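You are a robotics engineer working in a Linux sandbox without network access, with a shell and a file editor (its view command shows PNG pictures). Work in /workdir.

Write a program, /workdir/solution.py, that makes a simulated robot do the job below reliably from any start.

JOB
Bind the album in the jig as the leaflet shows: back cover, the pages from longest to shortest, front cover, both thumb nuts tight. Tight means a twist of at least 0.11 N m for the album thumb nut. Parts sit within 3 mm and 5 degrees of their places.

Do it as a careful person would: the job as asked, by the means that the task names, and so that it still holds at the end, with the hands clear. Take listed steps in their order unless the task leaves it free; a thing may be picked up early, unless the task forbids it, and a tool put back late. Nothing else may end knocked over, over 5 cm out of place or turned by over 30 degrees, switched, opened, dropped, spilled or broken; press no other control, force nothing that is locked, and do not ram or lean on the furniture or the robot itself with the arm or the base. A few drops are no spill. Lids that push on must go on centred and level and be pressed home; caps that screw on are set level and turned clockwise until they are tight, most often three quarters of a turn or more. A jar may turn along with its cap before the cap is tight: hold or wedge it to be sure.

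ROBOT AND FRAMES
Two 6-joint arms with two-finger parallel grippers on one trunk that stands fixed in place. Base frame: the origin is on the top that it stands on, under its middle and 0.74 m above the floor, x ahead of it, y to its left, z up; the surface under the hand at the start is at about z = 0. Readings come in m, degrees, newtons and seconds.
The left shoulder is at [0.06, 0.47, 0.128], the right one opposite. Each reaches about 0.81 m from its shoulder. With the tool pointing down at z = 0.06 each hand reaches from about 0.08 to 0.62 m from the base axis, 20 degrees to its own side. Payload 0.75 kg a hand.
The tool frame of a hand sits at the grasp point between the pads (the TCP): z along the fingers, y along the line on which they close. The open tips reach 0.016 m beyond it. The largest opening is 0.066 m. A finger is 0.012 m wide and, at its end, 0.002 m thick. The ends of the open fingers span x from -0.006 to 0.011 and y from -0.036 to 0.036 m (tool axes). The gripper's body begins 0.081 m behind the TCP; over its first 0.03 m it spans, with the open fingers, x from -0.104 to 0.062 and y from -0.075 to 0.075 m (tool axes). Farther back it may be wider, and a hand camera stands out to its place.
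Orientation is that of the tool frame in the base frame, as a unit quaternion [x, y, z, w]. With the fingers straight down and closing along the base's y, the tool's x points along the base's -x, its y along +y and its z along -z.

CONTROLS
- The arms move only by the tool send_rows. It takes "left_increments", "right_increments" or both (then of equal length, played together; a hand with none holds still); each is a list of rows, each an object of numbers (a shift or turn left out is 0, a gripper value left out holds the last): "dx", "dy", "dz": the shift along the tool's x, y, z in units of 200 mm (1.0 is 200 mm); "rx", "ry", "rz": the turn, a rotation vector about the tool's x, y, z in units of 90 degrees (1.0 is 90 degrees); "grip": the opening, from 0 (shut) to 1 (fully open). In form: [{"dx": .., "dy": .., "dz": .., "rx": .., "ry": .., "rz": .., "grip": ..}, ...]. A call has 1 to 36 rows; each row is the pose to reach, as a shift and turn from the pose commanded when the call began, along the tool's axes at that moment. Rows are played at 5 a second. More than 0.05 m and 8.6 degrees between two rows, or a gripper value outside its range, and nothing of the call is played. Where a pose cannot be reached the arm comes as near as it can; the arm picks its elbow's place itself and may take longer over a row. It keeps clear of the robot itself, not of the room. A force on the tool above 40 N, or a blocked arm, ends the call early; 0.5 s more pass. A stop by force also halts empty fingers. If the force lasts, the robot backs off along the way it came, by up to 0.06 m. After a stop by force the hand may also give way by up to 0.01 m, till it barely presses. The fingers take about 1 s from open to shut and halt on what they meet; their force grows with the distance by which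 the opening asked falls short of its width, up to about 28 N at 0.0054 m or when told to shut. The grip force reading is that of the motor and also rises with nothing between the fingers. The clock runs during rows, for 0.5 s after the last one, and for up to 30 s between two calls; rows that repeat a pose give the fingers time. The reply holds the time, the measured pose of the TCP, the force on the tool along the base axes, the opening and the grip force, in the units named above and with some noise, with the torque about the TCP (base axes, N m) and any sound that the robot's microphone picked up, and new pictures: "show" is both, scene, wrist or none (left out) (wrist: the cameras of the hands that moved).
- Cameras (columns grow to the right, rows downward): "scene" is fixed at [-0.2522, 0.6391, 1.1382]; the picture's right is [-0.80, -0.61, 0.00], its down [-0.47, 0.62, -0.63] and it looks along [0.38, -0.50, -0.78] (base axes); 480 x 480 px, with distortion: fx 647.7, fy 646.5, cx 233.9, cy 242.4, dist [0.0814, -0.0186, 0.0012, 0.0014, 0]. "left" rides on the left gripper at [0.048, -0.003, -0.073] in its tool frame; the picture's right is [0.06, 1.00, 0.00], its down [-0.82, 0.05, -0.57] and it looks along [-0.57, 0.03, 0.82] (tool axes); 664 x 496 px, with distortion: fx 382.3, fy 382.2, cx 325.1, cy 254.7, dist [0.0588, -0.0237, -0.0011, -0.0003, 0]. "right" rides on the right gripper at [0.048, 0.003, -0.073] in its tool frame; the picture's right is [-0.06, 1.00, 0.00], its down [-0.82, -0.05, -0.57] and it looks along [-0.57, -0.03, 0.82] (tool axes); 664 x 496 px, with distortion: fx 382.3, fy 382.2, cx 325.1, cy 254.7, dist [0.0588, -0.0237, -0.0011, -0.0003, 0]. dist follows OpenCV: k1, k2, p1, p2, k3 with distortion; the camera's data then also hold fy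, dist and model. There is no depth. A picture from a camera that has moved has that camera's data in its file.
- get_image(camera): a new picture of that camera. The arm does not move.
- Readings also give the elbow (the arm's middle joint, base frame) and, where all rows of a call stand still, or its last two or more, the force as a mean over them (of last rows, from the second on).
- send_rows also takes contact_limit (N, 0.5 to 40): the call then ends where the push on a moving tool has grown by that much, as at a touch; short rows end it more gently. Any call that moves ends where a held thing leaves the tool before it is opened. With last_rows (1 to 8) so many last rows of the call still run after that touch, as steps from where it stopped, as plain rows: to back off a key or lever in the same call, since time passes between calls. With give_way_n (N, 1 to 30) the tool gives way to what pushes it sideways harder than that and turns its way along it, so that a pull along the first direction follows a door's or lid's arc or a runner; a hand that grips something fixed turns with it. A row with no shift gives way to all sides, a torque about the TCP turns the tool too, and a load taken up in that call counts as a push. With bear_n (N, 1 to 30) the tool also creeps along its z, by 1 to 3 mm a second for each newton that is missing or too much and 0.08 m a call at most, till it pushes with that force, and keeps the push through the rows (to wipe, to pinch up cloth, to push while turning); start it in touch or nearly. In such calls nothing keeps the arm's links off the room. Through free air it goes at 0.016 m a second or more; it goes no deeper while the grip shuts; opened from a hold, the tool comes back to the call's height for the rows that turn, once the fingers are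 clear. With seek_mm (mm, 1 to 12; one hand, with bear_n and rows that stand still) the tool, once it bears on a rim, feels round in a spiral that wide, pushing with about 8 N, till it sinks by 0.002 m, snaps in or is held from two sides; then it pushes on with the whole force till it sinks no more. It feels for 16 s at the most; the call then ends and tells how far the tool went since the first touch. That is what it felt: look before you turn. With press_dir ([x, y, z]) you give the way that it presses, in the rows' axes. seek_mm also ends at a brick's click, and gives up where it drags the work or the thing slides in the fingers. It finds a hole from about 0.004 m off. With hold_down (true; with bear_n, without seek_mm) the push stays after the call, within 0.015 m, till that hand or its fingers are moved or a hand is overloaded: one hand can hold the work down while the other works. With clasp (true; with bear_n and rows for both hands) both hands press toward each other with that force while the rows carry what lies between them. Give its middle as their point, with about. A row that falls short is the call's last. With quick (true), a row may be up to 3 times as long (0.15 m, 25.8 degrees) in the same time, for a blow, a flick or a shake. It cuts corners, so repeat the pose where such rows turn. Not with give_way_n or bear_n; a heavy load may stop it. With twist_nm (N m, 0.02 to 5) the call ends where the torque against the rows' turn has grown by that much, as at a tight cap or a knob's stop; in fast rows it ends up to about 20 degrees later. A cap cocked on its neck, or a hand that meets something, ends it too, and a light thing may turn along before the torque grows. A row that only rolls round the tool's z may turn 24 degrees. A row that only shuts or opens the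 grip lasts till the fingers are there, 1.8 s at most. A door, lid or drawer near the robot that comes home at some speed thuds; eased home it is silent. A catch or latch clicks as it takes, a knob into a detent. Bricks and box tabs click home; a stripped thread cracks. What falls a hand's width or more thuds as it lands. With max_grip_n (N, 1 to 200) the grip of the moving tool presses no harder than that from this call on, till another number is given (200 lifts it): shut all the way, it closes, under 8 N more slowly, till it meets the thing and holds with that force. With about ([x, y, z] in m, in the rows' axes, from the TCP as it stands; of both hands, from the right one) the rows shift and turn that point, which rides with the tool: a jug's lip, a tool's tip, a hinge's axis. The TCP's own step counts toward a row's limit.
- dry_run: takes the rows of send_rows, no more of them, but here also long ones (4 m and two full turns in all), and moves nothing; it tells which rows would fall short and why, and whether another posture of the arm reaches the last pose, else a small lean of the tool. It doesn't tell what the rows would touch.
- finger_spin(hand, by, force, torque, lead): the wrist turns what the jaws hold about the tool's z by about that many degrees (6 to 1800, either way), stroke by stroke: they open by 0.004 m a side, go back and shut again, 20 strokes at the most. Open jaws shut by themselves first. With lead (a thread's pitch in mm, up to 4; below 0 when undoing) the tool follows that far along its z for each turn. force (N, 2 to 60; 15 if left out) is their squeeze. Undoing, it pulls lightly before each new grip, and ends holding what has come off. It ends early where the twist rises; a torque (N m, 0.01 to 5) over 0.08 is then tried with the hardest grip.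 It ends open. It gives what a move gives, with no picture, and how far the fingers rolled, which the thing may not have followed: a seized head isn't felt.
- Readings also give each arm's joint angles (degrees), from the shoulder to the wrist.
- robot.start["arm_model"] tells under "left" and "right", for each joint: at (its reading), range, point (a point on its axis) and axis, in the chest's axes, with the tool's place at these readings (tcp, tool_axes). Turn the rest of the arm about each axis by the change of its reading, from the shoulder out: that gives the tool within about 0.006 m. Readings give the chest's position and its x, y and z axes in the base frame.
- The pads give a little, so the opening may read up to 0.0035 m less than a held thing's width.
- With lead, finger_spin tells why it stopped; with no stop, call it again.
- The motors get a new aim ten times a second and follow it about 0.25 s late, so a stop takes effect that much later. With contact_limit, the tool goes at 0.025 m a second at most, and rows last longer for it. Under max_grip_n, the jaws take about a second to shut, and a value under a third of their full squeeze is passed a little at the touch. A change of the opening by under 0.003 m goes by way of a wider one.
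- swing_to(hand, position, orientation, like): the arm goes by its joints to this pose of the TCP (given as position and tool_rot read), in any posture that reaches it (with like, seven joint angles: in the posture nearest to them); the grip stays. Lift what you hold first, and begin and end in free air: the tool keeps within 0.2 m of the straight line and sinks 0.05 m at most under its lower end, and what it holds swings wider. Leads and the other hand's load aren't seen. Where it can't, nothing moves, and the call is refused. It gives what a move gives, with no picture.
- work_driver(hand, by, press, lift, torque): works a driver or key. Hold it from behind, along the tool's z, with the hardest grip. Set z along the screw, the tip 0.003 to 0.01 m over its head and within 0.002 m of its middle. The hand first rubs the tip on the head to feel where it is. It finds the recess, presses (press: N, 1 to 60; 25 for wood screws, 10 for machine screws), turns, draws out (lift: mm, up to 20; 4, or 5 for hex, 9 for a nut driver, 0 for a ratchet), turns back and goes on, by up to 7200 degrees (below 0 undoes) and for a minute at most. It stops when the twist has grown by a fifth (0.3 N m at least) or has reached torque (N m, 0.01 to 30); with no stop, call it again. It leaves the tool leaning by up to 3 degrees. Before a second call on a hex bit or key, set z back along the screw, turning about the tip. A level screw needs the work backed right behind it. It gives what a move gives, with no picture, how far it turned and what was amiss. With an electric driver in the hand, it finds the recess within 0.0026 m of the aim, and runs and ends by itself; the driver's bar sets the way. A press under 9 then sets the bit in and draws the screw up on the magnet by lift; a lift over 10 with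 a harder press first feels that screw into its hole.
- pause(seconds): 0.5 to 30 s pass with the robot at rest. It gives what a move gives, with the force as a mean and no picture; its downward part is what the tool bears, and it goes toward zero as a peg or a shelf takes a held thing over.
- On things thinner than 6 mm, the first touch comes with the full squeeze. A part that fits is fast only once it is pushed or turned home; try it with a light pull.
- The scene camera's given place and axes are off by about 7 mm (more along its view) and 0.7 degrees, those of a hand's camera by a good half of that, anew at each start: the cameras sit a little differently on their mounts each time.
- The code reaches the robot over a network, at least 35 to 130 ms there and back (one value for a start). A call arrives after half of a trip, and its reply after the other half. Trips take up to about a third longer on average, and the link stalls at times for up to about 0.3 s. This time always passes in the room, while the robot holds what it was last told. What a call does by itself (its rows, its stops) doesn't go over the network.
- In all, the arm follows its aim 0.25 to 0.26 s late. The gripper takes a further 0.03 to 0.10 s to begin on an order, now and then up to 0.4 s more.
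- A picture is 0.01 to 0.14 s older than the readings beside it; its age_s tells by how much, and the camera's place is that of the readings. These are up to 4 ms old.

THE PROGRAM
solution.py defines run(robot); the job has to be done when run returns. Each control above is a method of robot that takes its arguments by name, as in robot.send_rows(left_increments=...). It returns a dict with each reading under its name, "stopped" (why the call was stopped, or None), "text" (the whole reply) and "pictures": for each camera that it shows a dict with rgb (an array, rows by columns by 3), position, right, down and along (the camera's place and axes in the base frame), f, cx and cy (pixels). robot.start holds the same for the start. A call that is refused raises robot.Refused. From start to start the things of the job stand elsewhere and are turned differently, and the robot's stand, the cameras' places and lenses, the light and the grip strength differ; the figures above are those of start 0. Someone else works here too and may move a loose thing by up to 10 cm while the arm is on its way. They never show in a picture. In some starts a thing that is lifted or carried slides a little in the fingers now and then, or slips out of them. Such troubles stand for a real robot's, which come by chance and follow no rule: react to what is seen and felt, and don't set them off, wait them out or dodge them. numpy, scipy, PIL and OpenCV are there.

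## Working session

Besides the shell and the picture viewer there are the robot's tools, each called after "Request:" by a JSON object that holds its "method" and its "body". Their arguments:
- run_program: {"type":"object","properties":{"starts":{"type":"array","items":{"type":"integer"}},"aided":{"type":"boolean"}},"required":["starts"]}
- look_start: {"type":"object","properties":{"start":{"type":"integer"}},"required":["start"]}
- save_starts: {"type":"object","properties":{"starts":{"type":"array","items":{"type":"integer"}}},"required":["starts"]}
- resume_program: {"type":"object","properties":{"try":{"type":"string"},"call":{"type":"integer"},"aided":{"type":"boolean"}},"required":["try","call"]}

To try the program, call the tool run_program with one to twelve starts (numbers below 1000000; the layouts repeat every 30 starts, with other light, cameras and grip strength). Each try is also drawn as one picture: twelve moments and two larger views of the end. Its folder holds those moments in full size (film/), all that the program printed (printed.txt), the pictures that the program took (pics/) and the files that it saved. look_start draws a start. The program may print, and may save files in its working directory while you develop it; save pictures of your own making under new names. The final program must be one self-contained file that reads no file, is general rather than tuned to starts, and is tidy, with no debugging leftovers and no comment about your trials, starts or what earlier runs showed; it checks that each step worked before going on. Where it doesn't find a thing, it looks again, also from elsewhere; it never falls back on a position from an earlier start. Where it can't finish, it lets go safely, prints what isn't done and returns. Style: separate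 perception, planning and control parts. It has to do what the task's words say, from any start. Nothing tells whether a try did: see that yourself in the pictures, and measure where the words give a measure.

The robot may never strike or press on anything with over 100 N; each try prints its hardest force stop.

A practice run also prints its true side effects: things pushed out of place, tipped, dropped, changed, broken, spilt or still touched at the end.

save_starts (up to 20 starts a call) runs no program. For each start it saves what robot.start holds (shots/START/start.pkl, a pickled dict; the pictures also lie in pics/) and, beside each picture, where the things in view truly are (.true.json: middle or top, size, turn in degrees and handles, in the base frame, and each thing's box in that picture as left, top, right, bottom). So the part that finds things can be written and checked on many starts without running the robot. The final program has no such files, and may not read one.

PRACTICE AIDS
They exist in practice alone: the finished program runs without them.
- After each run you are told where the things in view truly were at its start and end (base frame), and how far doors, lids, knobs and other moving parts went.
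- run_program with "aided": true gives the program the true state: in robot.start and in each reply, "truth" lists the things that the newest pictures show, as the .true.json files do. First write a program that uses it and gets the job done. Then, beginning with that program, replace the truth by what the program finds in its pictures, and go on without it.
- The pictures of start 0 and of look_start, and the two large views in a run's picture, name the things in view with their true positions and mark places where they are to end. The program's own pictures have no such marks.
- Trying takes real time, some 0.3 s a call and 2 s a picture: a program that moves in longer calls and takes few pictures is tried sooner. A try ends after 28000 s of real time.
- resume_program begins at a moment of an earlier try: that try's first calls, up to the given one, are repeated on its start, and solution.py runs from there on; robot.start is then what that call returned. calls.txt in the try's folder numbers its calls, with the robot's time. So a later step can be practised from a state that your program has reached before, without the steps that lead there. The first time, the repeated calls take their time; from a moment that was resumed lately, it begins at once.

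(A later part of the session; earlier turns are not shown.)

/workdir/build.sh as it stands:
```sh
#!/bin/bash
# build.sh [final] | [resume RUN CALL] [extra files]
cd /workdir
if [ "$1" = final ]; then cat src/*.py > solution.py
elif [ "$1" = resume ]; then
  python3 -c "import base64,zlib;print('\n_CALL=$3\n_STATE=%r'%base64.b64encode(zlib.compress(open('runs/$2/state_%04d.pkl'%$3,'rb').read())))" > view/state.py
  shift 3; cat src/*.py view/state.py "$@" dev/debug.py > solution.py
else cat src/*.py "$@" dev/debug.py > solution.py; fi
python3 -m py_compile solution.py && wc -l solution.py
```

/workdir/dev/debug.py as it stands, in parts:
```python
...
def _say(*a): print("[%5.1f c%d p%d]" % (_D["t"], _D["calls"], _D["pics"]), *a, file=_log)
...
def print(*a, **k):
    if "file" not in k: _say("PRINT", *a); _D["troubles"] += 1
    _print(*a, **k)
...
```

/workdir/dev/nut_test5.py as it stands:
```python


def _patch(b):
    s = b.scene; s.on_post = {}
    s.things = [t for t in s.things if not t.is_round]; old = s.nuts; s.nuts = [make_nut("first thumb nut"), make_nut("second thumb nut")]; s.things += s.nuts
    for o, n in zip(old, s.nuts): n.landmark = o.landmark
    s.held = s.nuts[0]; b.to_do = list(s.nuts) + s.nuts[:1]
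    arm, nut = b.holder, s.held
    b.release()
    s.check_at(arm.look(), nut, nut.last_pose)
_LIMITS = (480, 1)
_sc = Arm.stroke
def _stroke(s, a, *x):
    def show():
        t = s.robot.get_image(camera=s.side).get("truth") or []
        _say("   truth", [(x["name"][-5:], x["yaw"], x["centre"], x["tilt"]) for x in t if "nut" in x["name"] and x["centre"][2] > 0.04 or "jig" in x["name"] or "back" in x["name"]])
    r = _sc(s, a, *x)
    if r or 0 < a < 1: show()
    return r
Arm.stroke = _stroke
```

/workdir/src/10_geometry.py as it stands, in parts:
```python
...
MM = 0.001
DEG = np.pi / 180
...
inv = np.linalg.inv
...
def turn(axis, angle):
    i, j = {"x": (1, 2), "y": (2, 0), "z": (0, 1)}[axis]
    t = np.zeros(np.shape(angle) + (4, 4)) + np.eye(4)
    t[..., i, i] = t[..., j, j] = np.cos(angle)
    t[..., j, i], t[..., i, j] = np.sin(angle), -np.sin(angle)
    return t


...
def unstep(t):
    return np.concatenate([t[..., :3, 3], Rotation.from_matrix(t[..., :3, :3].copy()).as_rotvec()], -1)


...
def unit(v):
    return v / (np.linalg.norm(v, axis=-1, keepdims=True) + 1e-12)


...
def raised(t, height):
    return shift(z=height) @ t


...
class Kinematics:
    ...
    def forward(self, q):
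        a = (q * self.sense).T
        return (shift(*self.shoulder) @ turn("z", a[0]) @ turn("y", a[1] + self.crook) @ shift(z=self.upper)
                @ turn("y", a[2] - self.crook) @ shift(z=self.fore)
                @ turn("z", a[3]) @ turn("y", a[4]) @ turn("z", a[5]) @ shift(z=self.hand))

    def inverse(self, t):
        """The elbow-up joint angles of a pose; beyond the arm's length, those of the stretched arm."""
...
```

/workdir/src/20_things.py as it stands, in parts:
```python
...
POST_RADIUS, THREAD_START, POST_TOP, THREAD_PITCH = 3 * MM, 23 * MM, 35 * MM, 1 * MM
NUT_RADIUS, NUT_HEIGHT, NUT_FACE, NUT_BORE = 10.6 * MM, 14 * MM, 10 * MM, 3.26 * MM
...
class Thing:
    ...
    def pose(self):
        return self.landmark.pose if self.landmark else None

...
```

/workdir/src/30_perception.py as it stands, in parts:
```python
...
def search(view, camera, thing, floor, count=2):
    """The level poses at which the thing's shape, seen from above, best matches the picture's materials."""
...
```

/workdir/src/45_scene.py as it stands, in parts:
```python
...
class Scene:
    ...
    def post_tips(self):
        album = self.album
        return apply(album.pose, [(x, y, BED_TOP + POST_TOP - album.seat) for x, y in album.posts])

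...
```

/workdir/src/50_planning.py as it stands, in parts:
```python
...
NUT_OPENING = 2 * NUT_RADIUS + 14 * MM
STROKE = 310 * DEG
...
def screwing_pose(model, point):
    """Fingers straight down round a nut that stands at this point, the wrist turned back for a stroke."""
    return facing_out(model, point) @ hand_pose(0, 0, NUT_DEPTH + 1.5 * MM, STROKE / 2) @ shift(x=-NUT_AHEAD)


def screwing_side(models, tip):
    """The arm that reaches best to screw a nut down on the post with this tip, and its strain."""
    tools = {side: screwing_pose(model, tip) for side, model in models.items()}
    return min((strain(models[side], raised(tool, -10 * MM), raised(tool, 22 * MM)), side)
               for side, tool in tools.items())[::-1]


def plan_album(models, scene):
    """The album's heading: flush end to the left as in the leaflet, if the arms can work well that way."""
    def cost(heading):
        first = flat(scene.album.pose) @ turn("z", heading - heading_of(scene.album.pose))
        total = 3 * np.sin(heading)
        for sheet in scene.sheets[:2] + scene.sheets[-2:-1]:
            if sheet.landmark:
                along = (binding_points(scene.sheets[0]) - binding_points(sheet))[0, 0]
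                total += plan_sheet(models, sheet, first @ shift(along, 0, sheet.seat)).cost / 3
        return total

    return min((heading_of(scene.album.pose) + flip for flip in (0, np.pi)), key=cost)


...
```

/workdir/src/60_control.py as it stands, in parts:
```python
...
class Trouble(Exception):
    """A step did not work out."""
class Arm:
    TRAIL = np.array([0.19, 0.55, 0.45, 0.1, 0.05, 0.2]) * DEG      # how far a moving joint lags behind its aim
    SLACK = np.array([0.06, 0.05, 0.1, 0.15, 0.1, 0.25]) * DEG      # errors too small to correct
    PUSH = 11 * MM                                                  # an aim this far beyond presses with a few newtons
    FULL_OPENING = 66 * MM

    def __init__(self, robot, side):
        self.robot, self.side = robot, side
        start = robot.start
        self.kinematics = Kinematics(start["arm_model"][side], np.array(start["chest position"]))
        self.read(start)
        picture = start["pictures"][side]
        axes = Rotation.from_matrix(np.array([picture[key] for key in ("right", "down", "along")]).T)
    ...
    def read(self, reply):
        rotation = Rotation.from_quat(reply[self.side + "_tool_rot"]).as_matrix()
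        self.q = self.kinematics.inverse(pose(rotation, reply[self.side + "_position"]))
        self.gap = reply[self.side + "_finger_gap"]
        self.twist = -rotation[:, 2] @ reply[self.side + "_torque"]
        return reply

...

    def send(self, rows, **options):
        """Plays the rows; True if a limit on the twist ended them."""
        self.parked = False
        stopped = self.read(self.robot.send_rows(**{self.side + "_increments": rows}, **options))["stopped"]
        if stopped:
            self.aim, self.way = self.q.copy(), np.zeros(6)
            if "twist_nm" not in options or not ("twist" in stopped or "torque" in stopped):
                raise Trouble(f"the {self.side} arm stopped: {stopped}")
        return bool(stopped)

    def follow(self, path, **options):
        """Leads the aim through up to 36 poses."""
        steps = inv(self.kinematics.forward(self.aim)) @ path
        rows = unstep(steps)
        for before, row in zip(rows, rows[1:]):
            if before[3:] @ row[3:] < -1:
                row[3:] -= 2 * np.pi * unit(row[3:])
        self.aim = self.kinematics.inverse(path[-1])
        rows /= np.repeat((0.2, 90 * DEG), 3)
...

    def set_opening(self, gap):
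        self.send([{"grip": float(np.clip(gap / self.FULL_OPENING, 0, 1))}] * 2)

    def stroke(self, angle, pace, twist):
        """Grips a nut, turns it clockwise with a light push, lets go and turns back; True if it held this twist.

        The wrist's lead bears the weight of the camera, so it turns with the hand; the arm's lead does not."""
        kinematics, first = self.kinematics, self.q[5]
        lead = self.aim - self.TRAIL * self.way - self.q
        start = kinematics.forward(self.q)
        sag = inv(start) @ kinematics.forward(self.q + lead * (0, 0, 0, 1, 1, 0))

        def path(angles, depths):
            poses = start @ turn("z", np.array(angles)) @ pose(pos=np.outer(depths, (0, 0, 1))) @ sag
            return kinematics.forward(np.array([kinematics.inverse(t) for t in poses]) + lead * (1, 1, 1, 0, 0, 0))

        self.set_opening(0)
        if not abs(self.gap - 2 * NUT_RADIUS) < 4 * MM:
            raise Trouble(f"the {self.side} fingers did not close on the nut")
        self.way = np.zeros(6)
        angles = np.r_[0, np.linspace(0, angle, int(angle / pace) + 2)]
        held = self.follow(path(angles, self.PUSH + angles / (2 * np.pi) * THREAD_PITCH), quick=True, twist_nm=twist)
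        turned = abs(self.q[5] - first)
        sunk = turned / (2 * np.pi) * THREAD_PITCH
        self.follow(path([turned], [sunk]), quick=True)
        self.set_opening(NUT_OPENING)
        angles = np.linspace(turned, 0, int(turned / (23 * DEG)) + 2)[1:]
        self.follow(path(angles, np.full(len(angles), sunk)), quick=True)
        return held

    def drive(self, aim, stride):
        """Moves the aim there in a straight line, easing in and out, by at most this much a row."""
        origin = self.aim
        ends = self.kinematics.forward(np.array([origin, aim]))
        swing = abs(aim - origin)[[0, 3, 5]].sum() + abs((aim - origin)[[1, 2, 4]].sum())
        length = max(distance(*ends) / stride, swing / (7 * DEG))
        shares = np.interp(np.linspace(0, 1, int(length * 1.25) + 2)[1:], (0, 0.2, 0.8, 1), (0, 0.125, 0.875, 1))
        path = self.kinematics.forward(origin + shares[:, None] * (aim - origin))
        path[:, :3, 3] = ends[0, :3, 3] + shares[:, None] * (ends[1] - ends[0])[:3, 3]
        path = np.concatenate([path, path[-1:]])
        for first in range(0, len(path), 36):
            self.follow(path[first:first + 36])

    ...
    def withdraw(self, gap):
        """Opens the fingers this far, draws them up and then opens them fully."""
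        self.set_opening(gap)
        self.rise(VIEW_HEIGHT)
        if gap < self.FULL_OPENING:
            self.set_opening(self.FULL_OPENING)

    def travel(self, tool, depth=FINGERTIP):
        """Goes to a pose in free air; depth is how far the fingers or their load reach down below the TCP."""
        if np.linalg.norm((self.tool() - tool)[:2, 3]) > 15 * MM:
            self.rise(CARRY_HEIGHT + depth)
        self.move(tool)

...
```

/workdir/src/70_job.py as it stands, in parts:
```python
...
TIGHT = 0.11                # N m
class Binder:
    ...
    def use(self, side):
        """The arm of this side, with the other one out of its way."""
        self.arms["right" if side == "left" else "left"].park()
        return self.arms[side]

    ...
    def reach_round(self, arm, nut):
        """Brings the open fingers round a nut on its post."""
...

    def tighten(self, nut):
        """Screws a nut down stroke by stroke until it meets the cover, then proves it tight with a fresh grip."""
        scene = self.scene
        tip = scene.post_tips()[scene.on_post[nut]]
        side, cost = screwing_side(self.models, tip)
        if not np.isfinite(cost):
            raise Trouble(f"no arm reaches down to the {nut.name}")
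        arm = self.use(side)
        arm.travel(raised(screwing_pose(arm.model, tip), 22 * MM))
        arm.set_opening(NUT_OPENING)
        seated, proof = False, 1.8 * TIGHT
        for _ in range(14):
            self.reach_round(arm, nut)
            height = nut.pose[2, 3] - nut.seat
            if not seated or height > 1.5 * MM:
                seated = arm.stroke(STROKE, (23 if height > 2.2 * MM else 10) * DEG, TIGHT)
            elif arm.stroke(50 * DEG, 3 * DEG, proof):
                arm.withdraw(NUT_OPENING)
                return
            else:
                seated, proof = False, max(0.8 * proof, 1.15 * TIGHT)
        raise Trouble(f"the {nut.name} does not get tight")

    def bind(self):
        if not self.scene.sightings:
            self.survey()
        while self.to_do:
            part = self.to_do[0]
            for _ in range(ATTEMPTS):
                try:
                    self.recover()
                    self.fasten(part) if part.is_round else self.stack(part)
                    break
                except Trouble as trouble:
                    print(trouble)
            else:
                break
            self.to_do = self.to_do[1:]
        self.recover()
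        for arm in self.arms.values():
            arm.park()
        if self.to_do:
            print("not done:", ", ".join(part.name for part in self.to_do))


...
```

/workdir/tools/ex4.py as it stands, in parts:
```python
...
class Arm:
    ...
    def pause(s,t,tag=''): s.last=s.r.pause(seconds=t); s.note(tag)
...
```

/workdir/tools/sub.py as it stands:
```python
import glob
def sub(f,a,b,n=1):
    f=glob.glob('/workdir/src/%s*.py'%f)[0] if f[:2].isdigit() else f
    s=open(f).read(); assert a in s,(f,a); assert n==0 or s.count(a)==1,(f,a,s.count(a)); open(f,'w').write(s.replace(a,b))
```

```bash
cd /workdir; grep -v "fit \|noticed\|posts \|check_at\|opening\|move\|lowered\|TEXT\|follow 1 " runs/025_start19/log.txt | cut -c1-190 | sed -n 1,120p
```

```text
[679.2 c483 p1] STEP first thumb nut
[688.5 c487 p2]   album [288.35 -46.44  44.33 -89.74   0.33]
[688.5 c487 p2]   on post [307.85 -75.5   53.61   0.03   0.19] height 5.9 in hand [ 1.63 -0.56 47.17] off post [-0.01 -0.08 -3.56]
[694.9 c494 p3]   album [288.74 -45.9   44.99 -89.79   0.35]
[694.9 c494 p3]   on post [308.02 -75.21  53.76  -0.23   0.41] height 6.1 in hand [ 0.63  0.17 20.9 ] off post [-0.05  0.09 -3.43]
[698.9 c496 p3] send_rows {'quick': True, 'twist_nm': 0.11} STOPPED stopped in row 4 (right hand): the torque grew by the amount asked; the commanded pose is now the measured one
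[698.9 c496 p3]   follow 16 q6 -136.2 twist -0.090 True [309.15 -74.37  73.88  12.32   0.59] F [-1.9, -3.4, -1.1] gap 0.0207
[701.5 c500 p4]    truth [('g jig', -90.0, [0.285, -0.08, 0.013], 0), ('cover', -90.0, [0.285, -0.08, 0.04], 0), ('b nut', -108.0, [0.304, -0.076, 0.061], 0)]
[702.6 c502 p5]   album [287.92 -46.12  44.85 -89.86   0.12]
[702.6 c502 p5]   on post [307.14 -75.5   53.57  -0.1    0.14] height 5.9 in hand [ 2.39  0.28 21.92] off post [-0.87 -0.25 -3.63]
[709.9 c504 p5]   follow 16 q6 152.2 twist 0.089 False [307.42 -77.11  74.25  83.52   0.7 ] F [0.7, -0.2, 6.7] gap 0.0205
[715.1 c507 p5]   follow 14 q6 -156.1 twist -0.091 False [306.73 -75.94  77.65  31.91   0.73] F [1.5, 2.9, -0.6] gap 0.0356
[716.2 c509 p6]   album [287.87 -45.78  45.1  -89.76   0.49]
[716.2 c509 p6]   on post [307.22 -75.02  52.91  -0.01   0.65] height 5.2 in hand [ 0.96 -0.16 24.82] off post [-0.78  0.17 -4.3 ]
[723.3 c511 p6]   follow 16 q6 152.8 twist 0.149 False [308.89 -75.09  75.67  83.19   0.85] F [-0.2, -1.0, 7.1] gap 0.0207
[729.2 c514 p6]   follow 14 q6 -155.9 twist -0.050 False [306.01 -74.46  78.64  31.76   0.98] F [-0.9, -1.2, -0.1] gap 0.0357
[730.3 c516 p7]   album [288.11 -46.    44.98 -89.85   0.25]
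[730.3 c516 p7]   on post [307.22 -75.37  51.83  -0.06   0.18] height 4.1 in hand [ 0.75  2.14 26.86] off post [-0.77 -0.21 -5.39]
[737.0 c523 p8]   album [288.26 -45.82  45.06 -89.74   0.26]
[737.0 c523 p8]   on post [307.41 -75.38  51.89  -0.07   0.32] height 4.2 in hand [ 0.64  0.09 21.51] off post [-0.61 -0.26 -5.35]
[741.7 c525 p8] send_rows {'quick': True, 'twist_nm': 0.11} STOPPED stopped in row 10 (right hand): the torque grew by the amount asked; the commanded pose is now the measured one
[741.7 c525 p8]   follow 16 q6 -21.4 twist -0.041 True [ 308.71  -72.68   71.66 -102.25    1.4 ] F [-0.4, -0.1, 2.0] gap 0.0208
[745.8 c528 p8]   follow 6 q6 -157.3 twist -0.070 False [305.45 -76.37  73.09  33.57   0.33] F [0.5, 1.1, -0.8] gap 0.0348
[745.8 c529 p9]    truth [('g jig', -90.0, [0.285, -0.08, 0.013], 0), ('cover', -90.0, [0.285, -0.08, 0.04], 0), ('b nut', -136.0, [0.304, -0.076, 0.059], 0)]
[746.9 c531 p10]   album [288.03 -46.4   44.7  -89.64   0.23]
[746.9 c531 p10]   on post [307.73 -75.74  51.79  -0.2    0.97] height 4.1 in hand [ 2.32  0.9  21.29] off post [-0.3  -0.6  -5.45]
[753.4 c537 p11]   album [288.25 -46.36  44.98 -89.81   0.25]
[753.4 c537 p11]   on post [307.39 -75.67  51.51  -0.07   0.12] height 3.8 in hand [ 0.73 -1.18 22.46] off post [-0.65 -0.5  -5.74]
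[757.7 c539 p11] send_rows {'quick': True, 'twist_nm': 0.11} STOPPED stopped in row 7 (right hand): the torque grew by the amount asked; the commanded pose is now the measured one
[757.7 c539 p11]   follow 16 q6 -102.5 twist -0.080 True [307.08 -73.74  72.32 -21.04   1.23] F [-0.3, 0.4, 1.9] gap 0.0205
[761.9 c542 p11]   follow 3 q6 -157.9 twist -0.119 False [307.49 -77.16  73.38  33.93   0.35] F [1.8, 3.5, 0.3] gap 0.0352
[761.9 c543 p12]    truth [('g jig', -90.0, [0.285, -0.08, 0.013], 0), ('cover', -90.0, [0.285, -0.08, 0.04], 0), ('b nut', 174.0, [0.304, -0.076, 0.058], 0)]
[763.0 c545 p13]   album [288.07 -46.3   44.97 -89.8    0.22]
[763.0 c545 p13]   on post [307.49 -75.61  51.81   0.01   0.71] height 4.1 in hand [ 1.12 -1.38 21.66] off post [-0.56 -0.44 -5.45]
[768.9 c547 p13]   follow 16 q6 149.5 twist 0.130 False [308.9  -76.73  71.3   86.6    0.52] F [-3.9, -6.6, 8.1] gap 0.0201
[774.1 c550 p13]   follow 14 q6 -158.8 twist -0.080 False [307.02 -77.26  74.06  34.76   0.43] F [-1.0, -1.4, -0.2] gap 0.035
[775.1 c552 p14]   album [288.39 -46.32  45.07 -89.6    0.34]
[775.1 c552 p14]   on post [307.33 -75.7   50.37  -0.05   0.35] height 2.7 in hand [ 1.33 -1.05 23.77] off post [-0.74 -0.52 -6.9 ]
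[780.4 c554 p14]   follow 16 q6 148.2 twist 0.138 False [308.63 -75.65  71.88  87.65   0.74] F [-0.3, -1.4, 8.9] gap 0.0203
[785.7 c557 p14]   follow 14 q6 -160.1 twist -0.091 False [307.33 -78.76  73.84  36.11   0.27] F [-4.0, -5.0, -2.1] gap 0.035
[786.7 c559 p15]   album [288.72 -45.89  44.66 -89.64   0.07]
[786.7 c559 p15]   on post [307.83 -75.97  49.9   -0.07   0.63] height 2.2 in hand [ 2.07 -1.71 24.04] off post [-0.27 -0.81 -7.37]
[794.3 c566 p16]   album [288.87 -45.32  44.52 -89.55   0.32]
[794.3 c566 p16]   on post [307.85 -75.64  49.65  -0.02   0.87] height 1.9 in hand [ 0.37 -1.27 20.83] off post [-0.28 -0.52 -7.62]
[804.1 c568 p16]   follow 34 q6 151.0 twist 0.150 False [309.87 -76.58  67.18  85.23   0.38] F [-5.9, -9.0, 7.0] gap 0.0205
[809.4 c571 p16]   follow 14 q6 -157.7 twist -0.079 False [307.46 -76.18  71.25  33.83   0.29] F [-2.0, -2.2, -0.5] gap 0.0359
[810.4 c573 p17]   album [289.35 -45.3   44.71 -89.47   0.16]
[810.4 c573 p17]   on post [308.38 -75.49  49.05  -0.03   0.86] height 1.3 in hand [ 0.97 -0.13 22.31] off post [ 0.2  -0.4  -8.22]
[819.4 c575 p17]   follow 34 q6 150.1 twist 0.119 False [308.88 -74.55  69.19  86.04   0.74] F [-0.7, 0.0, 10.3] gap 0.0205
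[824.7 c578 p17]   follow 14 q6 -158.7 twist -0.110 False [308.43 -75.73  71.88  34.78   0.5 ] F [-2.0, -2.1, -0.8] gap 0.0355
[825.7 c580 p18]   album [289.06 -45.31  44.61 -89.5    0.18]
[825.7 c580 p18]   on post [308.18 -75.56  48.43   0.03   1.06] height 0.7 in hand [ 0.45 -0.25 23.55] off post [-0.04 -0.5  -8.84]
[834.6 c582 p18]   follow 34 q6 148.7 twist 0.260 False [308.7  -74.18  65.39  87.67   0.52] F [-2.1, -1.4, 5.2] gap 0.0207
[839.9 c585 p18]   follow 14 q6 -159.9 twist -0.060 False [307.52 -76.16  69.06  36.01   0.27] F [0.3, 2.6, -1.0] gap 0.0357
[840.9 c587 p19]   album [289.14 -45.32  44.81 -89.55   0.28]
[840.9 c587 p19]   on post [308.2  -75.67  48.44  -0.08   1.23] height 0.7 in hand [ 0.49 -0.12 20.72] off post [-0.06 -0.64 -8.83]
[846.5 c589 p19] send_rows {'quick': True, 'twist_nm': 0.11} STOPPED stopped in row 15 (right hand): the held thing left the tool; the commanded pose is now the measured one
[846.5 c589 p19] PRINT the right arm stopped: stopped in row 15 (right hand): the held thing left the tool; the commanded pose is now the measured one
[851.0 c592 p19] STEP first thumb nut
[857.9 c596 p20]   album [288.69 -40.96  45.07 -88.55   0.21]
[857.9 c596 p20]   on post [307.79 -70.74  47.99  -0.07   0.16] height 0.3 in hand [ 3.19 -5.93 53.29] off post [-1.38 -1.21 -9.23]
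[865.9 c604 p21]   album [288.79 -40.98  44.71 -88.66   0.14]
[865.9 c604 p21]   on post [308.24 -70.88  48.23  -0.04   0.93] height 0.5 in hand [ 1.74 -0.22 20.21] off post [-0.97 -1.33 -9.  ]
[871.2 c606 p21] send_rows {'quick': True, 'twist_nm': 0.11} STOPPED stopped in row 15 (right hand): the held thing left the tool; the commanded pose is now the measured one
[871.2 c606 p21] PRINT the right arm stopped: stopped in row 15 (right hand): the held thing left the tool; the commanded pose is now the measured one
[871.2 c606 p21] Traceback (most recent call last):
  File "solution.py", line 1658, in run
    try: _run(_Robot(robot))
         ~~~~^^^^^^^^^^^^^^^
  File "solution.py", line 1655, in _run
    b.bind()
    ~~~~~~^^
  File "solution.py", line 1514, in bind
    self.recover()
    ~~~~~~~~~~~~^^
  File "solution.py", line 1343, in recover
    arm.withdraw(NUT_OPENING)
    ~~~~~~~~~~~~^^^^^^^^^^^^^
  File "solution.py", line 1204, in withdraw
    ~~~~~~~~~~~~~~~~^^^^^
  File "solution.py", line 1572, in new
    r = old(self, *a, **k)
    self.send([{"grip": float(np.clip(gap / self.FULL_OPENING, 0, 1))}] * 2)
    ~~~~~~~~~^^^^^^^^^^^^^^^^^^^^^^^^^^^^^^^^^^^^^^^^^^^^^^^^^^^^^^^^^^^^^^^
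  File "solution.py", line 1092, in send
    stopped = self.read(self.robot.send_rows(**{self.side + "_increments": rows}, **options))["stopped"]
                        ~~~~~~~~~~~~~~~~~~~~^^^^^^^^^^^^^^^^^^^^^^^^^^^^^^^^^^^^^^^^^^^^^^^^
  File "solution.py", line 1581, in g
    if _D["t"] - s.start["t"] > _LIMITS[0] or _D["troubles"] > _LIMITS[1]: raise RuntimeError("practice budget used up")
                                                                           ^^^^^^^^^^^^^^^^^^^^^^^^^^^^^^^^^^^^^^^^^^^^^
RuntimeError: practice budget used up

[871.2 c606 p21] cal left [ 1.03  0.38 -0.09 -3.66 -0.89 -3.61  0.07 -0.11] [-0.03 -1.26  1.9  -0.41  0.03 -0.08] [-0.15  0.29  0.04] mount [ 49.38  -1.81 -69.42] white [  0.02  -0.01 182.33
[871.2 c606 p21] cal right [-0.03  0.23 -0.07 -0.2  -0.77  1.71 -0.11 -0.11] [ 0.03  1.26  0.94 -0.81  0.   -0.91] [ 0.44 -0.01  0.02] mount [ 43.68   5.99 -66.51] white [ -0.    -0.01 151.6
[871.2 c606 p21] cpu 7.591205363
```

```bash
cd /workdir && grep "follow\|opening r 35" runs/025_start19/log.txt | cut -c1-150 | sed -n 1,44p
```

```text
[675.0 c479 p0]   opening r 35 -> 0.0354 0.1
[687.4 c485 p1]   opening r 35 -> 0.0354 0.1
[698.9 c496 p3]   follow 16 q6 -136.2 twist -0.090 True [309.15 -74.37  73.88  12.32   0.59] F [-1.9, -3.4, -1.1] gap 0.0207
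[699.6 c497 p3]   follow 1 q6 -136.4 twist -0.012 False [307.76 -75.47  74.67  12.45   0.25] F [3.1, 2.1, -4.0] gap 0.0207
[700.8 c498 p3]   opening r 35 -> 0.0348 0.0
[701.5 c499 p3]   follow 1 q6 -156.5 twist -0.059 False [305.24 -76.63  75.24  32.28   1.04] F [1.5, 1.4, -2.8] gap 0.0348
[709.9 c504 p5]   follow 16 q6 152.2 twist 0.089 False [307.42 -77.11  74.25  83.52   0.7 ] F [0.7, -0.2, 6.7] gap 0.0205
[710.7 c505 p5]   follow 1 q6 152.3 twist -0.119 False [306.92 -77.6   74.74  83.52   0.69] F [0.4, -3.7, 0.9] gap 0.0205
[711.8 c506 p5]   opening r 35 -> 0.0356 0.0
[715.1 c507 p5]   follow 14 q6 -156.1 twist -0.091 False [306.73 -75.94  77.65  31.91   0.73] F [1.5, 2.9, -0.6] gap 0.0356
[723.3 c511 p6]   follow 16 q6 152.8 twist 0.149 False [308.89 -75.09  75.67  83.19   0.85] F [-0.2, -1.0, 7.1] gap 0.0207
[724.1 c512 p6]   follow 1 q6 152.6 twist -0.109 False [307.81 -76.49  76.54  83.19   0.69] F [-2.1, -4.2, -0.1] gap 0.0207
[725.7 c513 p6]   opening r 35 -> 0.0357 0.1
[729.2 c514 p6]   follow 14 q6 -155.9 twist -0.050 False [306.01 -74.46  78.64  31.76   0.98] F [-0.9, -1.2, -0.1] gap 0.0357
[741.7 c525 p8]   follow 16 q6 -21.4 twist -0.041 True [ 308.71  -72.68   71.66 -102.25    1.4 ] F [-0.4, -0.1, 2.0] gap 0.0208
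[742.5 c526 p8]   follow 1 q6 -22.0 twist -0.100 False [ 307.72  -74.07   72.02 -101.68    0.91] F [-2.2, -1.7, -3.6] gap 0.0208
[744.1 c527 p8]   opening r 35 -> 0.0348 0.1
[745.8 c528 p8]   follow 6 q6 -157.3 twist -0.070 False [305.45 -76.37  73.09  33.57   0.33] F [0.5, 1.1, -0.8] gap 0.0348
[757.7 c539 p11]   follow 16 q6 -102.5 twist -0.080 True [307.08 -73.74  72.32 -21.04   1.23] F [-0.3, 0.4, 1.9] gap 0.0205
[758.5 c540 p11]   follow 1 q6 -103.8 twist -0.030 False [306.18 -75.05  72.79 -19.76   0.72] F [-3.9, -3.1, -3.1] gap 0.0205
[760.5 c541 p11]   opening r 35 -> 0.0352 0.1
[761.9 c542 p11]   follow 3 q6 -157.9 twist -0.119 False [307.49 -77.16  73.38  33.93   0.35] F [1.8, 3.5, 0.3] gap 0.0352
[768.9 c547 p13]   follow 16 q6 149.5 twist 0.130 False [308.9  -76.73  71.3   86.6    0.52] F [-3.9, -6.6, 8.1] gap 0.0201
[769.6 c548 p13]   follow 1 q6 148.2 twist -0.111 False [308.13 -77.52  71.47  87.97   0.13] F [-1.3, -0.3, -0.6] gap 0.0201
[770.7 c549 p13]   opening r 35 -> 0.035 0.0
[774.1 c550 p13]   follow 14 q6 -158.8 twist -0.080 False [307.02 -77.26  74.06  34.76   0.43] F [-1.0, -1.4, -0.2] gap 0.035
[780.4 c554 p14]   follow 16 q6 148.2 twist 0.138 False [308.63 -75.65  71.88  87.65   0.74] F [-0.3, -1.4, 8.9] gap 0.0203
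[781.1 c555 p14]   follow 1 q6 147.1 twist -0.107 False [307.95 -76.34  72.96  88.78   0.54] F [-2.2, -2.6, -0.1] gap 0.0203
[782.3 c556 p14]   opening r 35 -> 0.035 0.1
[785.7 c557 p14]   follow 14 q6 -160.1 twist -0.091 False [307.33 -78.76  73.84  36.11   0.27] F [-4.0, -5.0, -2.1] gap 0.035
[804.1 c568 p16]   follow 34 q6 151.0 twist 0.150 False [309.87 -76.58  67.18  85.23   0.38] F [-5.9, -9.0, 7.0] gap 0.0205
[804.9 c569 p16]   follow 1 q6 150.3 twist -0.140 False [309.58 -77.67  68.37  86.12   0.48] F [-3.7, -6.3, -3.3] gap 0.0205
[806.0 c570 p16]   opening r 35 -> 0.0359 0.1
[809.4 c571 p16]   follow 14 q6 -157.7 twist -0.079 False [307.46 -76.18  71.25  33.83   0.29] F [-2.0, -2.2, -0.5] gap 0.0359
[819.4 c575 p17]   follow 34 q6 150.1 twist 0.119 False [308.88 -74.55  69.19  86.04   0.74] F [-0.7, 0.0, 10.3] gap 0.0205
[820.2 c576 p17]   follow 1 q6 149.0 twist -0.100 False [308.5  -75.74  68.88  87.17   0.32] F [-0.9, -0.6, 0.0] gap 0.0204
[821.3 c577 p17]   opening r 35 -> 0.0355 0.1
[824.7 c578 p17]   follow 14 q6 -158.7 twist -0.110 False [308.43 -75.73  71.88  34.78   0.5 ] F [-2.0, -2.1, -0.8] gap 0.0355
[834.6 c582 p18]   follow 34 q6 148.7 twist 0.260 False [308.7  -74.18  65.39  87.67   0.52] F [-2.1, -1.4, 5.2] gap 0.0207
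[835.4 c583 p18]   follow 1 q6 147.6 twist -0.179 False [307.43 -75.38  67.76  88.47   0.54] F [-2.1, -2.7, 0.5] gap 0.0206
[836.5 c584 p18]   opening r 35 -> 0.0357 0.1
[839.9 c585 p18]   follow 14 q6 -159.9 twist -0.060 False [307.52 -76.16  69.06  36.01   0.27] F [0.3, 2.6, -1.0] gap 0.0357
[847.9 c590 p19]   opening r 35 -> 0.0352 0.1
[856.9 c594 p19]   opening r 35 -> 0.035 0.1
```

```bash
cd /workdir && python3 - <<'E'
import sys,re; sys.path.insert(0,'tools')
from sub import sub
s=open('src/60_control.py').read()
a=s.index('    def stroke(self'); b=s.index('    def drive(self, aim, stride):')
s=s[:a]+s[b:]
s=s.replace('''    PUSH = 11 * MM                                                  # an aim this far beyond presses with a few newtons
''','')
a=s.index('    def send(self'); b=s.index('    def set_opening(')
s=s[:a]+'''    def send(self, rows, **options):
        self.parked = False
        reply = self.read(self.robot.send_rows(**{self.side + "_increments": rows}, **options))
        if reply["stopped"]:
            self.aim, self.way = self.q.copy(), np.zeros(6)
            raise Trouble(f"the {self.side} arm stopped: {reply['stopped']}")

    def follow(self, path, **options):
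        """Leads the aim through up to 36 poses."""
        rows = unstep(inv(self.kinematics.forward(self.aim)) @ path)
        for before, row in zip(rows, rows[1:]):
            if before[3:] @ row[3:] < -1:
                row[3:] -= 2 * np.pi * unit(row[3:])
        rows /= np.repeat((0.2, 90 * DEG), 3)
        self.aim = self.kinematics.inverse(path[-1])
        self.send([dict(zip(("dx", "dy", "dz", "rx", "ry", "rz"), map(float, row))) for row in rows], **options)

'''+s[b:]
s+='''

class Stroke:
    """One turn of the wrist round a nut, to and fro.

    The wrist's lead bears the weight of the camera, so it turns with the hand; the arm's lead does not."""

    PUSH, REST = 9 * MM, 2 * MM     # how far the aim lies beyond the fingers: to press with a few newtons, or not

    def __init__(self, arm):
        self.arm, self.angle, self.sunk = arm, 0.0, 0.0
        self.lead = arm.aim - arm.TRAIL * arm.way - arm.q
        self.start = arm.kinematics.forward(arm.q)
        self.sag = inv(self.start) @ arm.kinematics.forward(arm.q + self.lead * (0, 0, 0, 1, 1, 0))

    def go(self, angles, depths):
        kinematics = self.arm.kinematics
        poses = self.start @ turn("z", np.array(angles)) @ pose(pos=np.outer(depths, (0, 0, 1))) @ self.sag
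        aims = np.array([kinematics.inverse(t) for t in poses]) + self.lead * (1, 1, 1, 0, 0, 0)
        self.angle, self.arm.way = angles[-1], np.zeros(6)
        self.arm.follow(kinematics.forward(aims), quick=True)

    def steps_to(self, angle):
        return np.linspace(self.angle, angle, int(abs(angle - self.angle) / (22 * DEG)) + 2)[1:]

    def turn_free(self, angle):
        """Turns the open fingers to this angle; returns the twist that is read."""
        angles = self.steps_to(angle)
        self.go(angles, np.full(len(angles), self.sunk + self.REST))
        return self.arm.twist

    def screw(self, angle):
        """Turns clockwise by this much and follows the thread with a light push; returns the twist that is read."""
        angles = np.r_[[0] * (self.angle == 0), self.steps_to(self.angle + angle)]
        depths = angles / (2 * np.pi) * THREAD_PITCH
        self.sunk = depths[-1]
        self.go(angles, depths + self.PUSH)
        return self.arm.twist

    def let_go(self):
        self.turn_free(self.angle)
        self.arm.set_opening(NUT_OPENING)
'''
open('src/60_control.py','w').write(s)

s=open('src/70_job.py').read()
a=s.index('    def tighten('); b=s.index('    def bind(self)')
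s=s[:a]+'''    def tighten(self, nut):
        """Screws a nut down stroke by stroke, and goes by the twist once it is near the cover."""
        scene = self.scene
        tip = scene.post_tips()[scene.on_post[nut]]
        side, cost = screwing_side(self.models, tip)
        if not np.isfinite(cost):
            raise Trouble(f"no arm reaches down to the {nut.name}")
        arm = self.use(side)
        arm.travel(raised(screwing_pose(arm.model, tip), 22 * MM))
        arm.set_opening(NUT_OPENING)
        idle = Stroke(arm)
        friction = np.mean([idle.turn_free(angle) for angle in np.arange(1, 7) * 45 * DEG])
        idle.turn_free(0)
        wanted = 1.5 * TIGHT
        for _ in range(13):
            self.reach_round(arm, nut)
            stroke = Stroke(arm)
            arm.set_opening(0)
            if not abs(arm.gap - 2 * NUT_RADIUS) < 4 * MM:
                raise Trouble(f"the fingers did not close on the {nut.name}")
            twist = self.wind(stroke, free_turn(nut), friction, wanted)
            stroke.let_go()
            if twist > wanted:
                arm.withdraw(NUT_OPENING)
                return
            if twist > 0:
                wanted = max(0.9 * wanted, 1.15 * TIGHT)
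            stroke.turn_free(0)
        raise Trouble(f"the {nut.name} does not get tight")

    def wind(self, stroke, free, friction, wanted):
        """Turns a nut until it takes the wanted twist or the fingers slip; returns that twist, or 0 if it runs free."""
        if free > 0:
            stroke.screw(min(free, STROKE))
        twists = [0.0]
        while stroke.angle < STROKE - 5 * DEG:
            twists.append(stroke.screw(15 * DEG) - friction)
            if np.mean(twists[-2:]) > wanted or min(twists[-4:]) > TIGHT / 2:
                return np.mean(twists[-2:])
        return 0.0

'''+s[b:]
open('src/70_job.py','w').write(s)
sub('50','def plan_album(','''def free_turn(nut):
    """How far a nut on its post can be turned before it may meet the cover."""
    return (nut.pose[2, 3] - nut.seat - 1.2 * MM) / THREAD_PITCH * 2 * np.pi


def plan_album(''')
s=open('dev/nut_test5.py').read()
s=s[:s.index('_LIMITS')]+'''_LIMITS = (520, 1)
_sc = Stroke.screw
def _stroke(s, a):
    r = _sc(s, a); s = s.arm
    if r > 0.2:
        p = [s.read(s.robot.pause(seconds=0.5)) and s.twist for _ in range(2)]
        t = s.robot.get_image(camera=s.side).get("truth") or []
        _say("   truth", np.array(p), [(x["name"][-5:], x["yaw"], x["centre"], x["tilt"]) for x in t if "nut" in x["name"] and x["centre"][2] > 0.04 or "jig" in x["name"] or "back" in x["name"]])
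    return r
Stroke.screw = _stroke
'''
open('dev/nut_test5.py','w').write(s)
E
./build.sh resume 018_start19 478 dev/nut_test5.py
```

```text
1695 solution.py
```

Request:
{"method": "resume_program", "body": {"try": "018_start19", "call": 478, "aided": true}}

```text
start 19: the program ran to its end; ended at 776 s after 65 calls; force stops 0; side effects: album nut1 is still touched; picture: runs/026_start19/film.png
truly, at the start (base frame, m): binding jig middle [0.285, -0.08, 0.013], turned -90.0 degrees; album back cover middle [0.31, 0.097, 0.034], turned -6.0 degrees; album page middle [0.324, -0.398, 0.018], turned -4.0 degrees; album page middle [0.334, -0.246, 0.018], turned -4.0 degrees; album page middle [0.335, 0.323, 0.018], turned -6.0 degrees; album page middle [0.319, -0.473, 0.018], turned -4.0 degrees; album page middle [0.329, -0.322, 0.018], turned -4.0 degrees; album page middle [0.318, 0.172, 0.018], turned -6.0 degrees; album front cover middle [0.326, 0.248, 0.018], turned -6.0 degrees; album thumb nut middle [0.193, 0.148, 0.013], turned -96.0 degrees; album thumb nut middle [0.21, -0.276, 0.013], turned -94.0 degrees; second album board middle [0.302, -0.358, 0.008], turned -94.0 degrees; album leaflet middle [0.567, -0.065, 0.133], turned -87.0 degrees; first album board middle [0.297, 0.213, 0.008], turned -96.0 degrees
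truly, at the end (base frame, m): binding jig middle [0.285, -0.08, 0.013], turned -90.0 degrees; album back cover middle [0.287, -0.079, 0.041], turned -90.0 degrees; album page middle [0.285, -0.076, 0.03], turned -90.0 degrees; album page middle [0.285, -0.071, 0.033], turned -90.0 degrees; album page middle [0.287, -0.066, 0.036], turned -90.0 degrees; album page middle [0.287, -0.061, 0.039], turned -90.0 degrees; album page middle [0.286, -0.056, 0.042], turned -90.0 degrees; album page middle [0.286, -0.05, 0.045], turned -90.0 degrees; album front cover middle [0.286, -0.046, 0.048], turned -90.0 degrees; album thumb nut middle [0.193, 0.148, 0.013], turned -96.0 degrees; album thumb nut middle [0.307, -0.075, 0.056], turned -55.0 degrees; album leaflet middle [0.567, -0.065, 0.133], turned -87.0 degrees; second album board middle [0.301, -0.357, 0.008], turned -94.0 degrees; first album board middle [0.297, 0.213, 0.008], turned -96.0 degrees
on.py", line 1605, in new
    r = old(self, *a, **k)
  File "solution.py", line 1519, in tighten
    twist = self.wind(stroke, free_turn(nut), friction, wanted)
  File "solution.py", line 1535, in wind
    twists.append(stroke.screw(15 * DEG) - friction)
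                  ~~~~~~~~~~~~^^^^^^^^^^
  File "solution.py", line 1580, in _stroke
    r = _sc(s, a); s = s.arm
  File "solution.py", line 1225, in screw
    angles = np.r_[[0] * (self.angle == 0), self.steps_to(self.angle + angle)]
                   ~~~~^~~~~~~~~~~~~~~~~~~
TypeError: can't multiply sequence by non-int of type 'numpy.bool'
```

```bash
cd /workdir; cat > tools/nuts.sh <<'E'
#!/bin/bash
# compact view of the nut stage
grep "STEP\|PRINT\|on post\|follow\|truth\|Error" $1/log.txt | python3 -c "
import sys,re
buf=[]
for l in sys.stdin:
    m=re.search(r'follow (\d+) q6 (\S+) twist (\S+) None \[(.*?)\] F \[(.*?)\] gap (\S+)',l)
    if m:
        z=float(m[4].split()[2]); buf.append('%.0f:%.2f'%(float(m[2]),float(m[3]))+('(z%.0f F%.0f)'%(z,float(m[5].split(',')[2])) if int(m[1])>3 else '')); continue
    if buf: print('      ',' '.join(buf)); buf=[]
    print(re.sub(' +',' ',l.strip())[:200])
if buf: print('      ',' '.join(buf))
"
E
chmod +x tools/nuts.sh; tools/nuts.sh runs/026_start19
```

```text
[679.1 c483 p1] STEP first thumb nut
       -112:0.09 -67:0.06 -22:0.08 24:0.07 68:0.04 114:0.11 -156:-0.10(z100 F0)
[698.4 c494 p2] on post [307.81 -75.48 53.51 0.04 0.06] height 5.8 in hand [ 0.28 1.21 46.1 ] off post [-0.02 -0.07 -3.66]
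[704.2 c500 p3] on post [307.79 -75.55 53.6 -0.05 0.04] height 5.9 in hand [ 0.35 0.94 22.47] off post [-0.21 -0.17 -3.58]
       153:0.12(z73 F5) 153:0.07 -156:-0.07(z74 F1)
[717.1 c507 p4] on post [306.9 -75.44 52.87 0.01 0.23] height 5.2 in hand [-0.53 1.21 21.08] off post [-1.03 -0.13 -4.32]
       153:0.12(z71 F6) 154:0.10 -155:-0.10(z73 F0)
[729.2 c514 p5] on post [307.1 -75.5 51.97 0.03 0.18] height 4.3 in hand [-1.55 1.62 20.48] off post [-0.74 -0.16 -5.22]
[735.5 c520 p6] on post [307.22 -75.53 52.01 0.05 0.3 ] height 4.3 in hand [ 0.56 -0.16 22.4 ] off post [-0.63 -0.21 -5.19]
       153:0.15(z73 F4) 154:0.08 -156:-0.06(z74 F-0)
[747.5 c527 p7] on post [307.34 -75.39 51.23 0. 0.17] height 3.5 in hand [ 1.15 1.12 23.16] off post [-0.51 -0.1 -5.99]
       154:0.10(z73 F8) 154:0.08 -155:-0.09(z73 F0)
[759.6 c534 p8] on post [307.72 -75.5 50.31 -0. 0.37] height 2.6 in hand [ 0.13 0.54 22.17] off post [-0.18 -0.24 -6.92]
       155:0.10(z70 F6) 155:0.10 -154:-0.12(z71 F2)
[771.5 c541 p9] on post [307.24 -75.67 49.5 0.03 0.66] height 1.8 in hand [ 0.23 1.56 20.86] off post [-0.65 -0.42 -7.76]
       61:0.11(z68 F8)
TypeError: can't multiply sequence by non-int of type 'numpy.bool'
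```

```bash
cd /workdir && python3 - <<'E'
import sys,re; sys.path.insert(0,'tools')
from sub import sub
sub('60','''        angles = np.r_[[0] * (self.angle == 0), self.steps_to(self.angle + angle)]
''','''        angles = self.steps_to(self.angle + angle)
''')
sub('60','PUSH, REST = 9 * MM, 2 * MM     # how far the aim lies beyond the fingers: to press with a few newtons, or not','PUSH, REST = 5.5 * MM, 2 * MM   # how far the aim lies beyond the fingers: to press a little, or not')
sub('dev/nut_test5.py','if r > 0.2:','if r > 0.2 or a > 1:')
sub('dev/nut_test5.py','for _ in range(2)]','for _ in range(2 * (a < 1))]')
sub('dev/nut_test5.py',''' or "jig" in x["name"] or "back" in x["name"]''',''' or "front" in x["name"]''')
E
./build.sh resume 018_start19 478 dev/nut_test5.py
```

```text
1695 solution.py
```

Request:
{"method": "resume_program", "body": {"try": "018_start19", "call": 478, "aided": true}}

```text
start 19: the program ran to its end; ended at 1163 s after 380 calls; force stops 0; side effects: none; picture: runs/027_start19/film.png
truly, at the start (base frame, m): binding jig middle [0.285, -0.08, 0.013], turned -90.0 degrees; album back cover middle [0.31, 0.097, 0.034], turned -6.0 degrees; album page middle [0.324, -0.398, 0.018], turned -4.0 degrees; album page middle [0.334, -0.246, 0.018], turned -4.0 degrees; album page middle [0.335, 0.323, 0.018], turned -6.0 degrees; album page middle [0.319, -0.473, 0.018], turned -4.0 degrees; album page middle [0.329, -0.322, 0.018], turned -4.0 degrees; album page middle [0.318, 0.172, 0.018], turned -6.0 degrees; album front cover middle [0.326, 0.248, 0.018], turned -6.0 degrees; album thumb nut middle [0.193, 0.148, 0.013], turned -96.0 degrees; album thumb nut middle [0.21, -0.276, 0.013], turned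 -94.0 degrees; second album board middle [0.302, -0.358, 0.008], turned -94.0 degrees; album leaflet middle [0.567, -0.065, 0.133], turned -87.0 degrees; first album board middle [0.297, 0.213, 0.008], turned -96.0 degrees
truly, at the end (base frame, m): binding jig middle [0.285, -0.08, 0.013], turned -90.0 degrees; album back cover middle [0.286, -0.079, 0.04], turned -90.0 degrees; album page middle [0.285, -0.076, 0.028], turned -90.0 degrees; album page middle [0.285, -0.071, 0.031], turned -90.0 degrees; album page middle [0.286, -0.066, 0.034], turned -90.0 degrees; album page middle [0.287, -0.06, 0.037], turned -90.0 degrees; album page middle [0.286, -0.055, 0.04], turned -90.0 degrees; album page middle [0.285, -0.05, 0.043], turned -90.0 degrees; album front cover middle [0.285, -0.046, 0.046], turned -90.0 degrees; album thumb nut middle [0.305, -0.015, 0.055], turned -112.0 degrees; album thumb nut middle [0.305, -0.075, 0.055], turned -115.0 degrees; second album board middle [0.301, -0.357, 0.008], turned -94.0 degrees; first album board middle [0.297, 0.213, 0.008], turned -96.0 degrees
```

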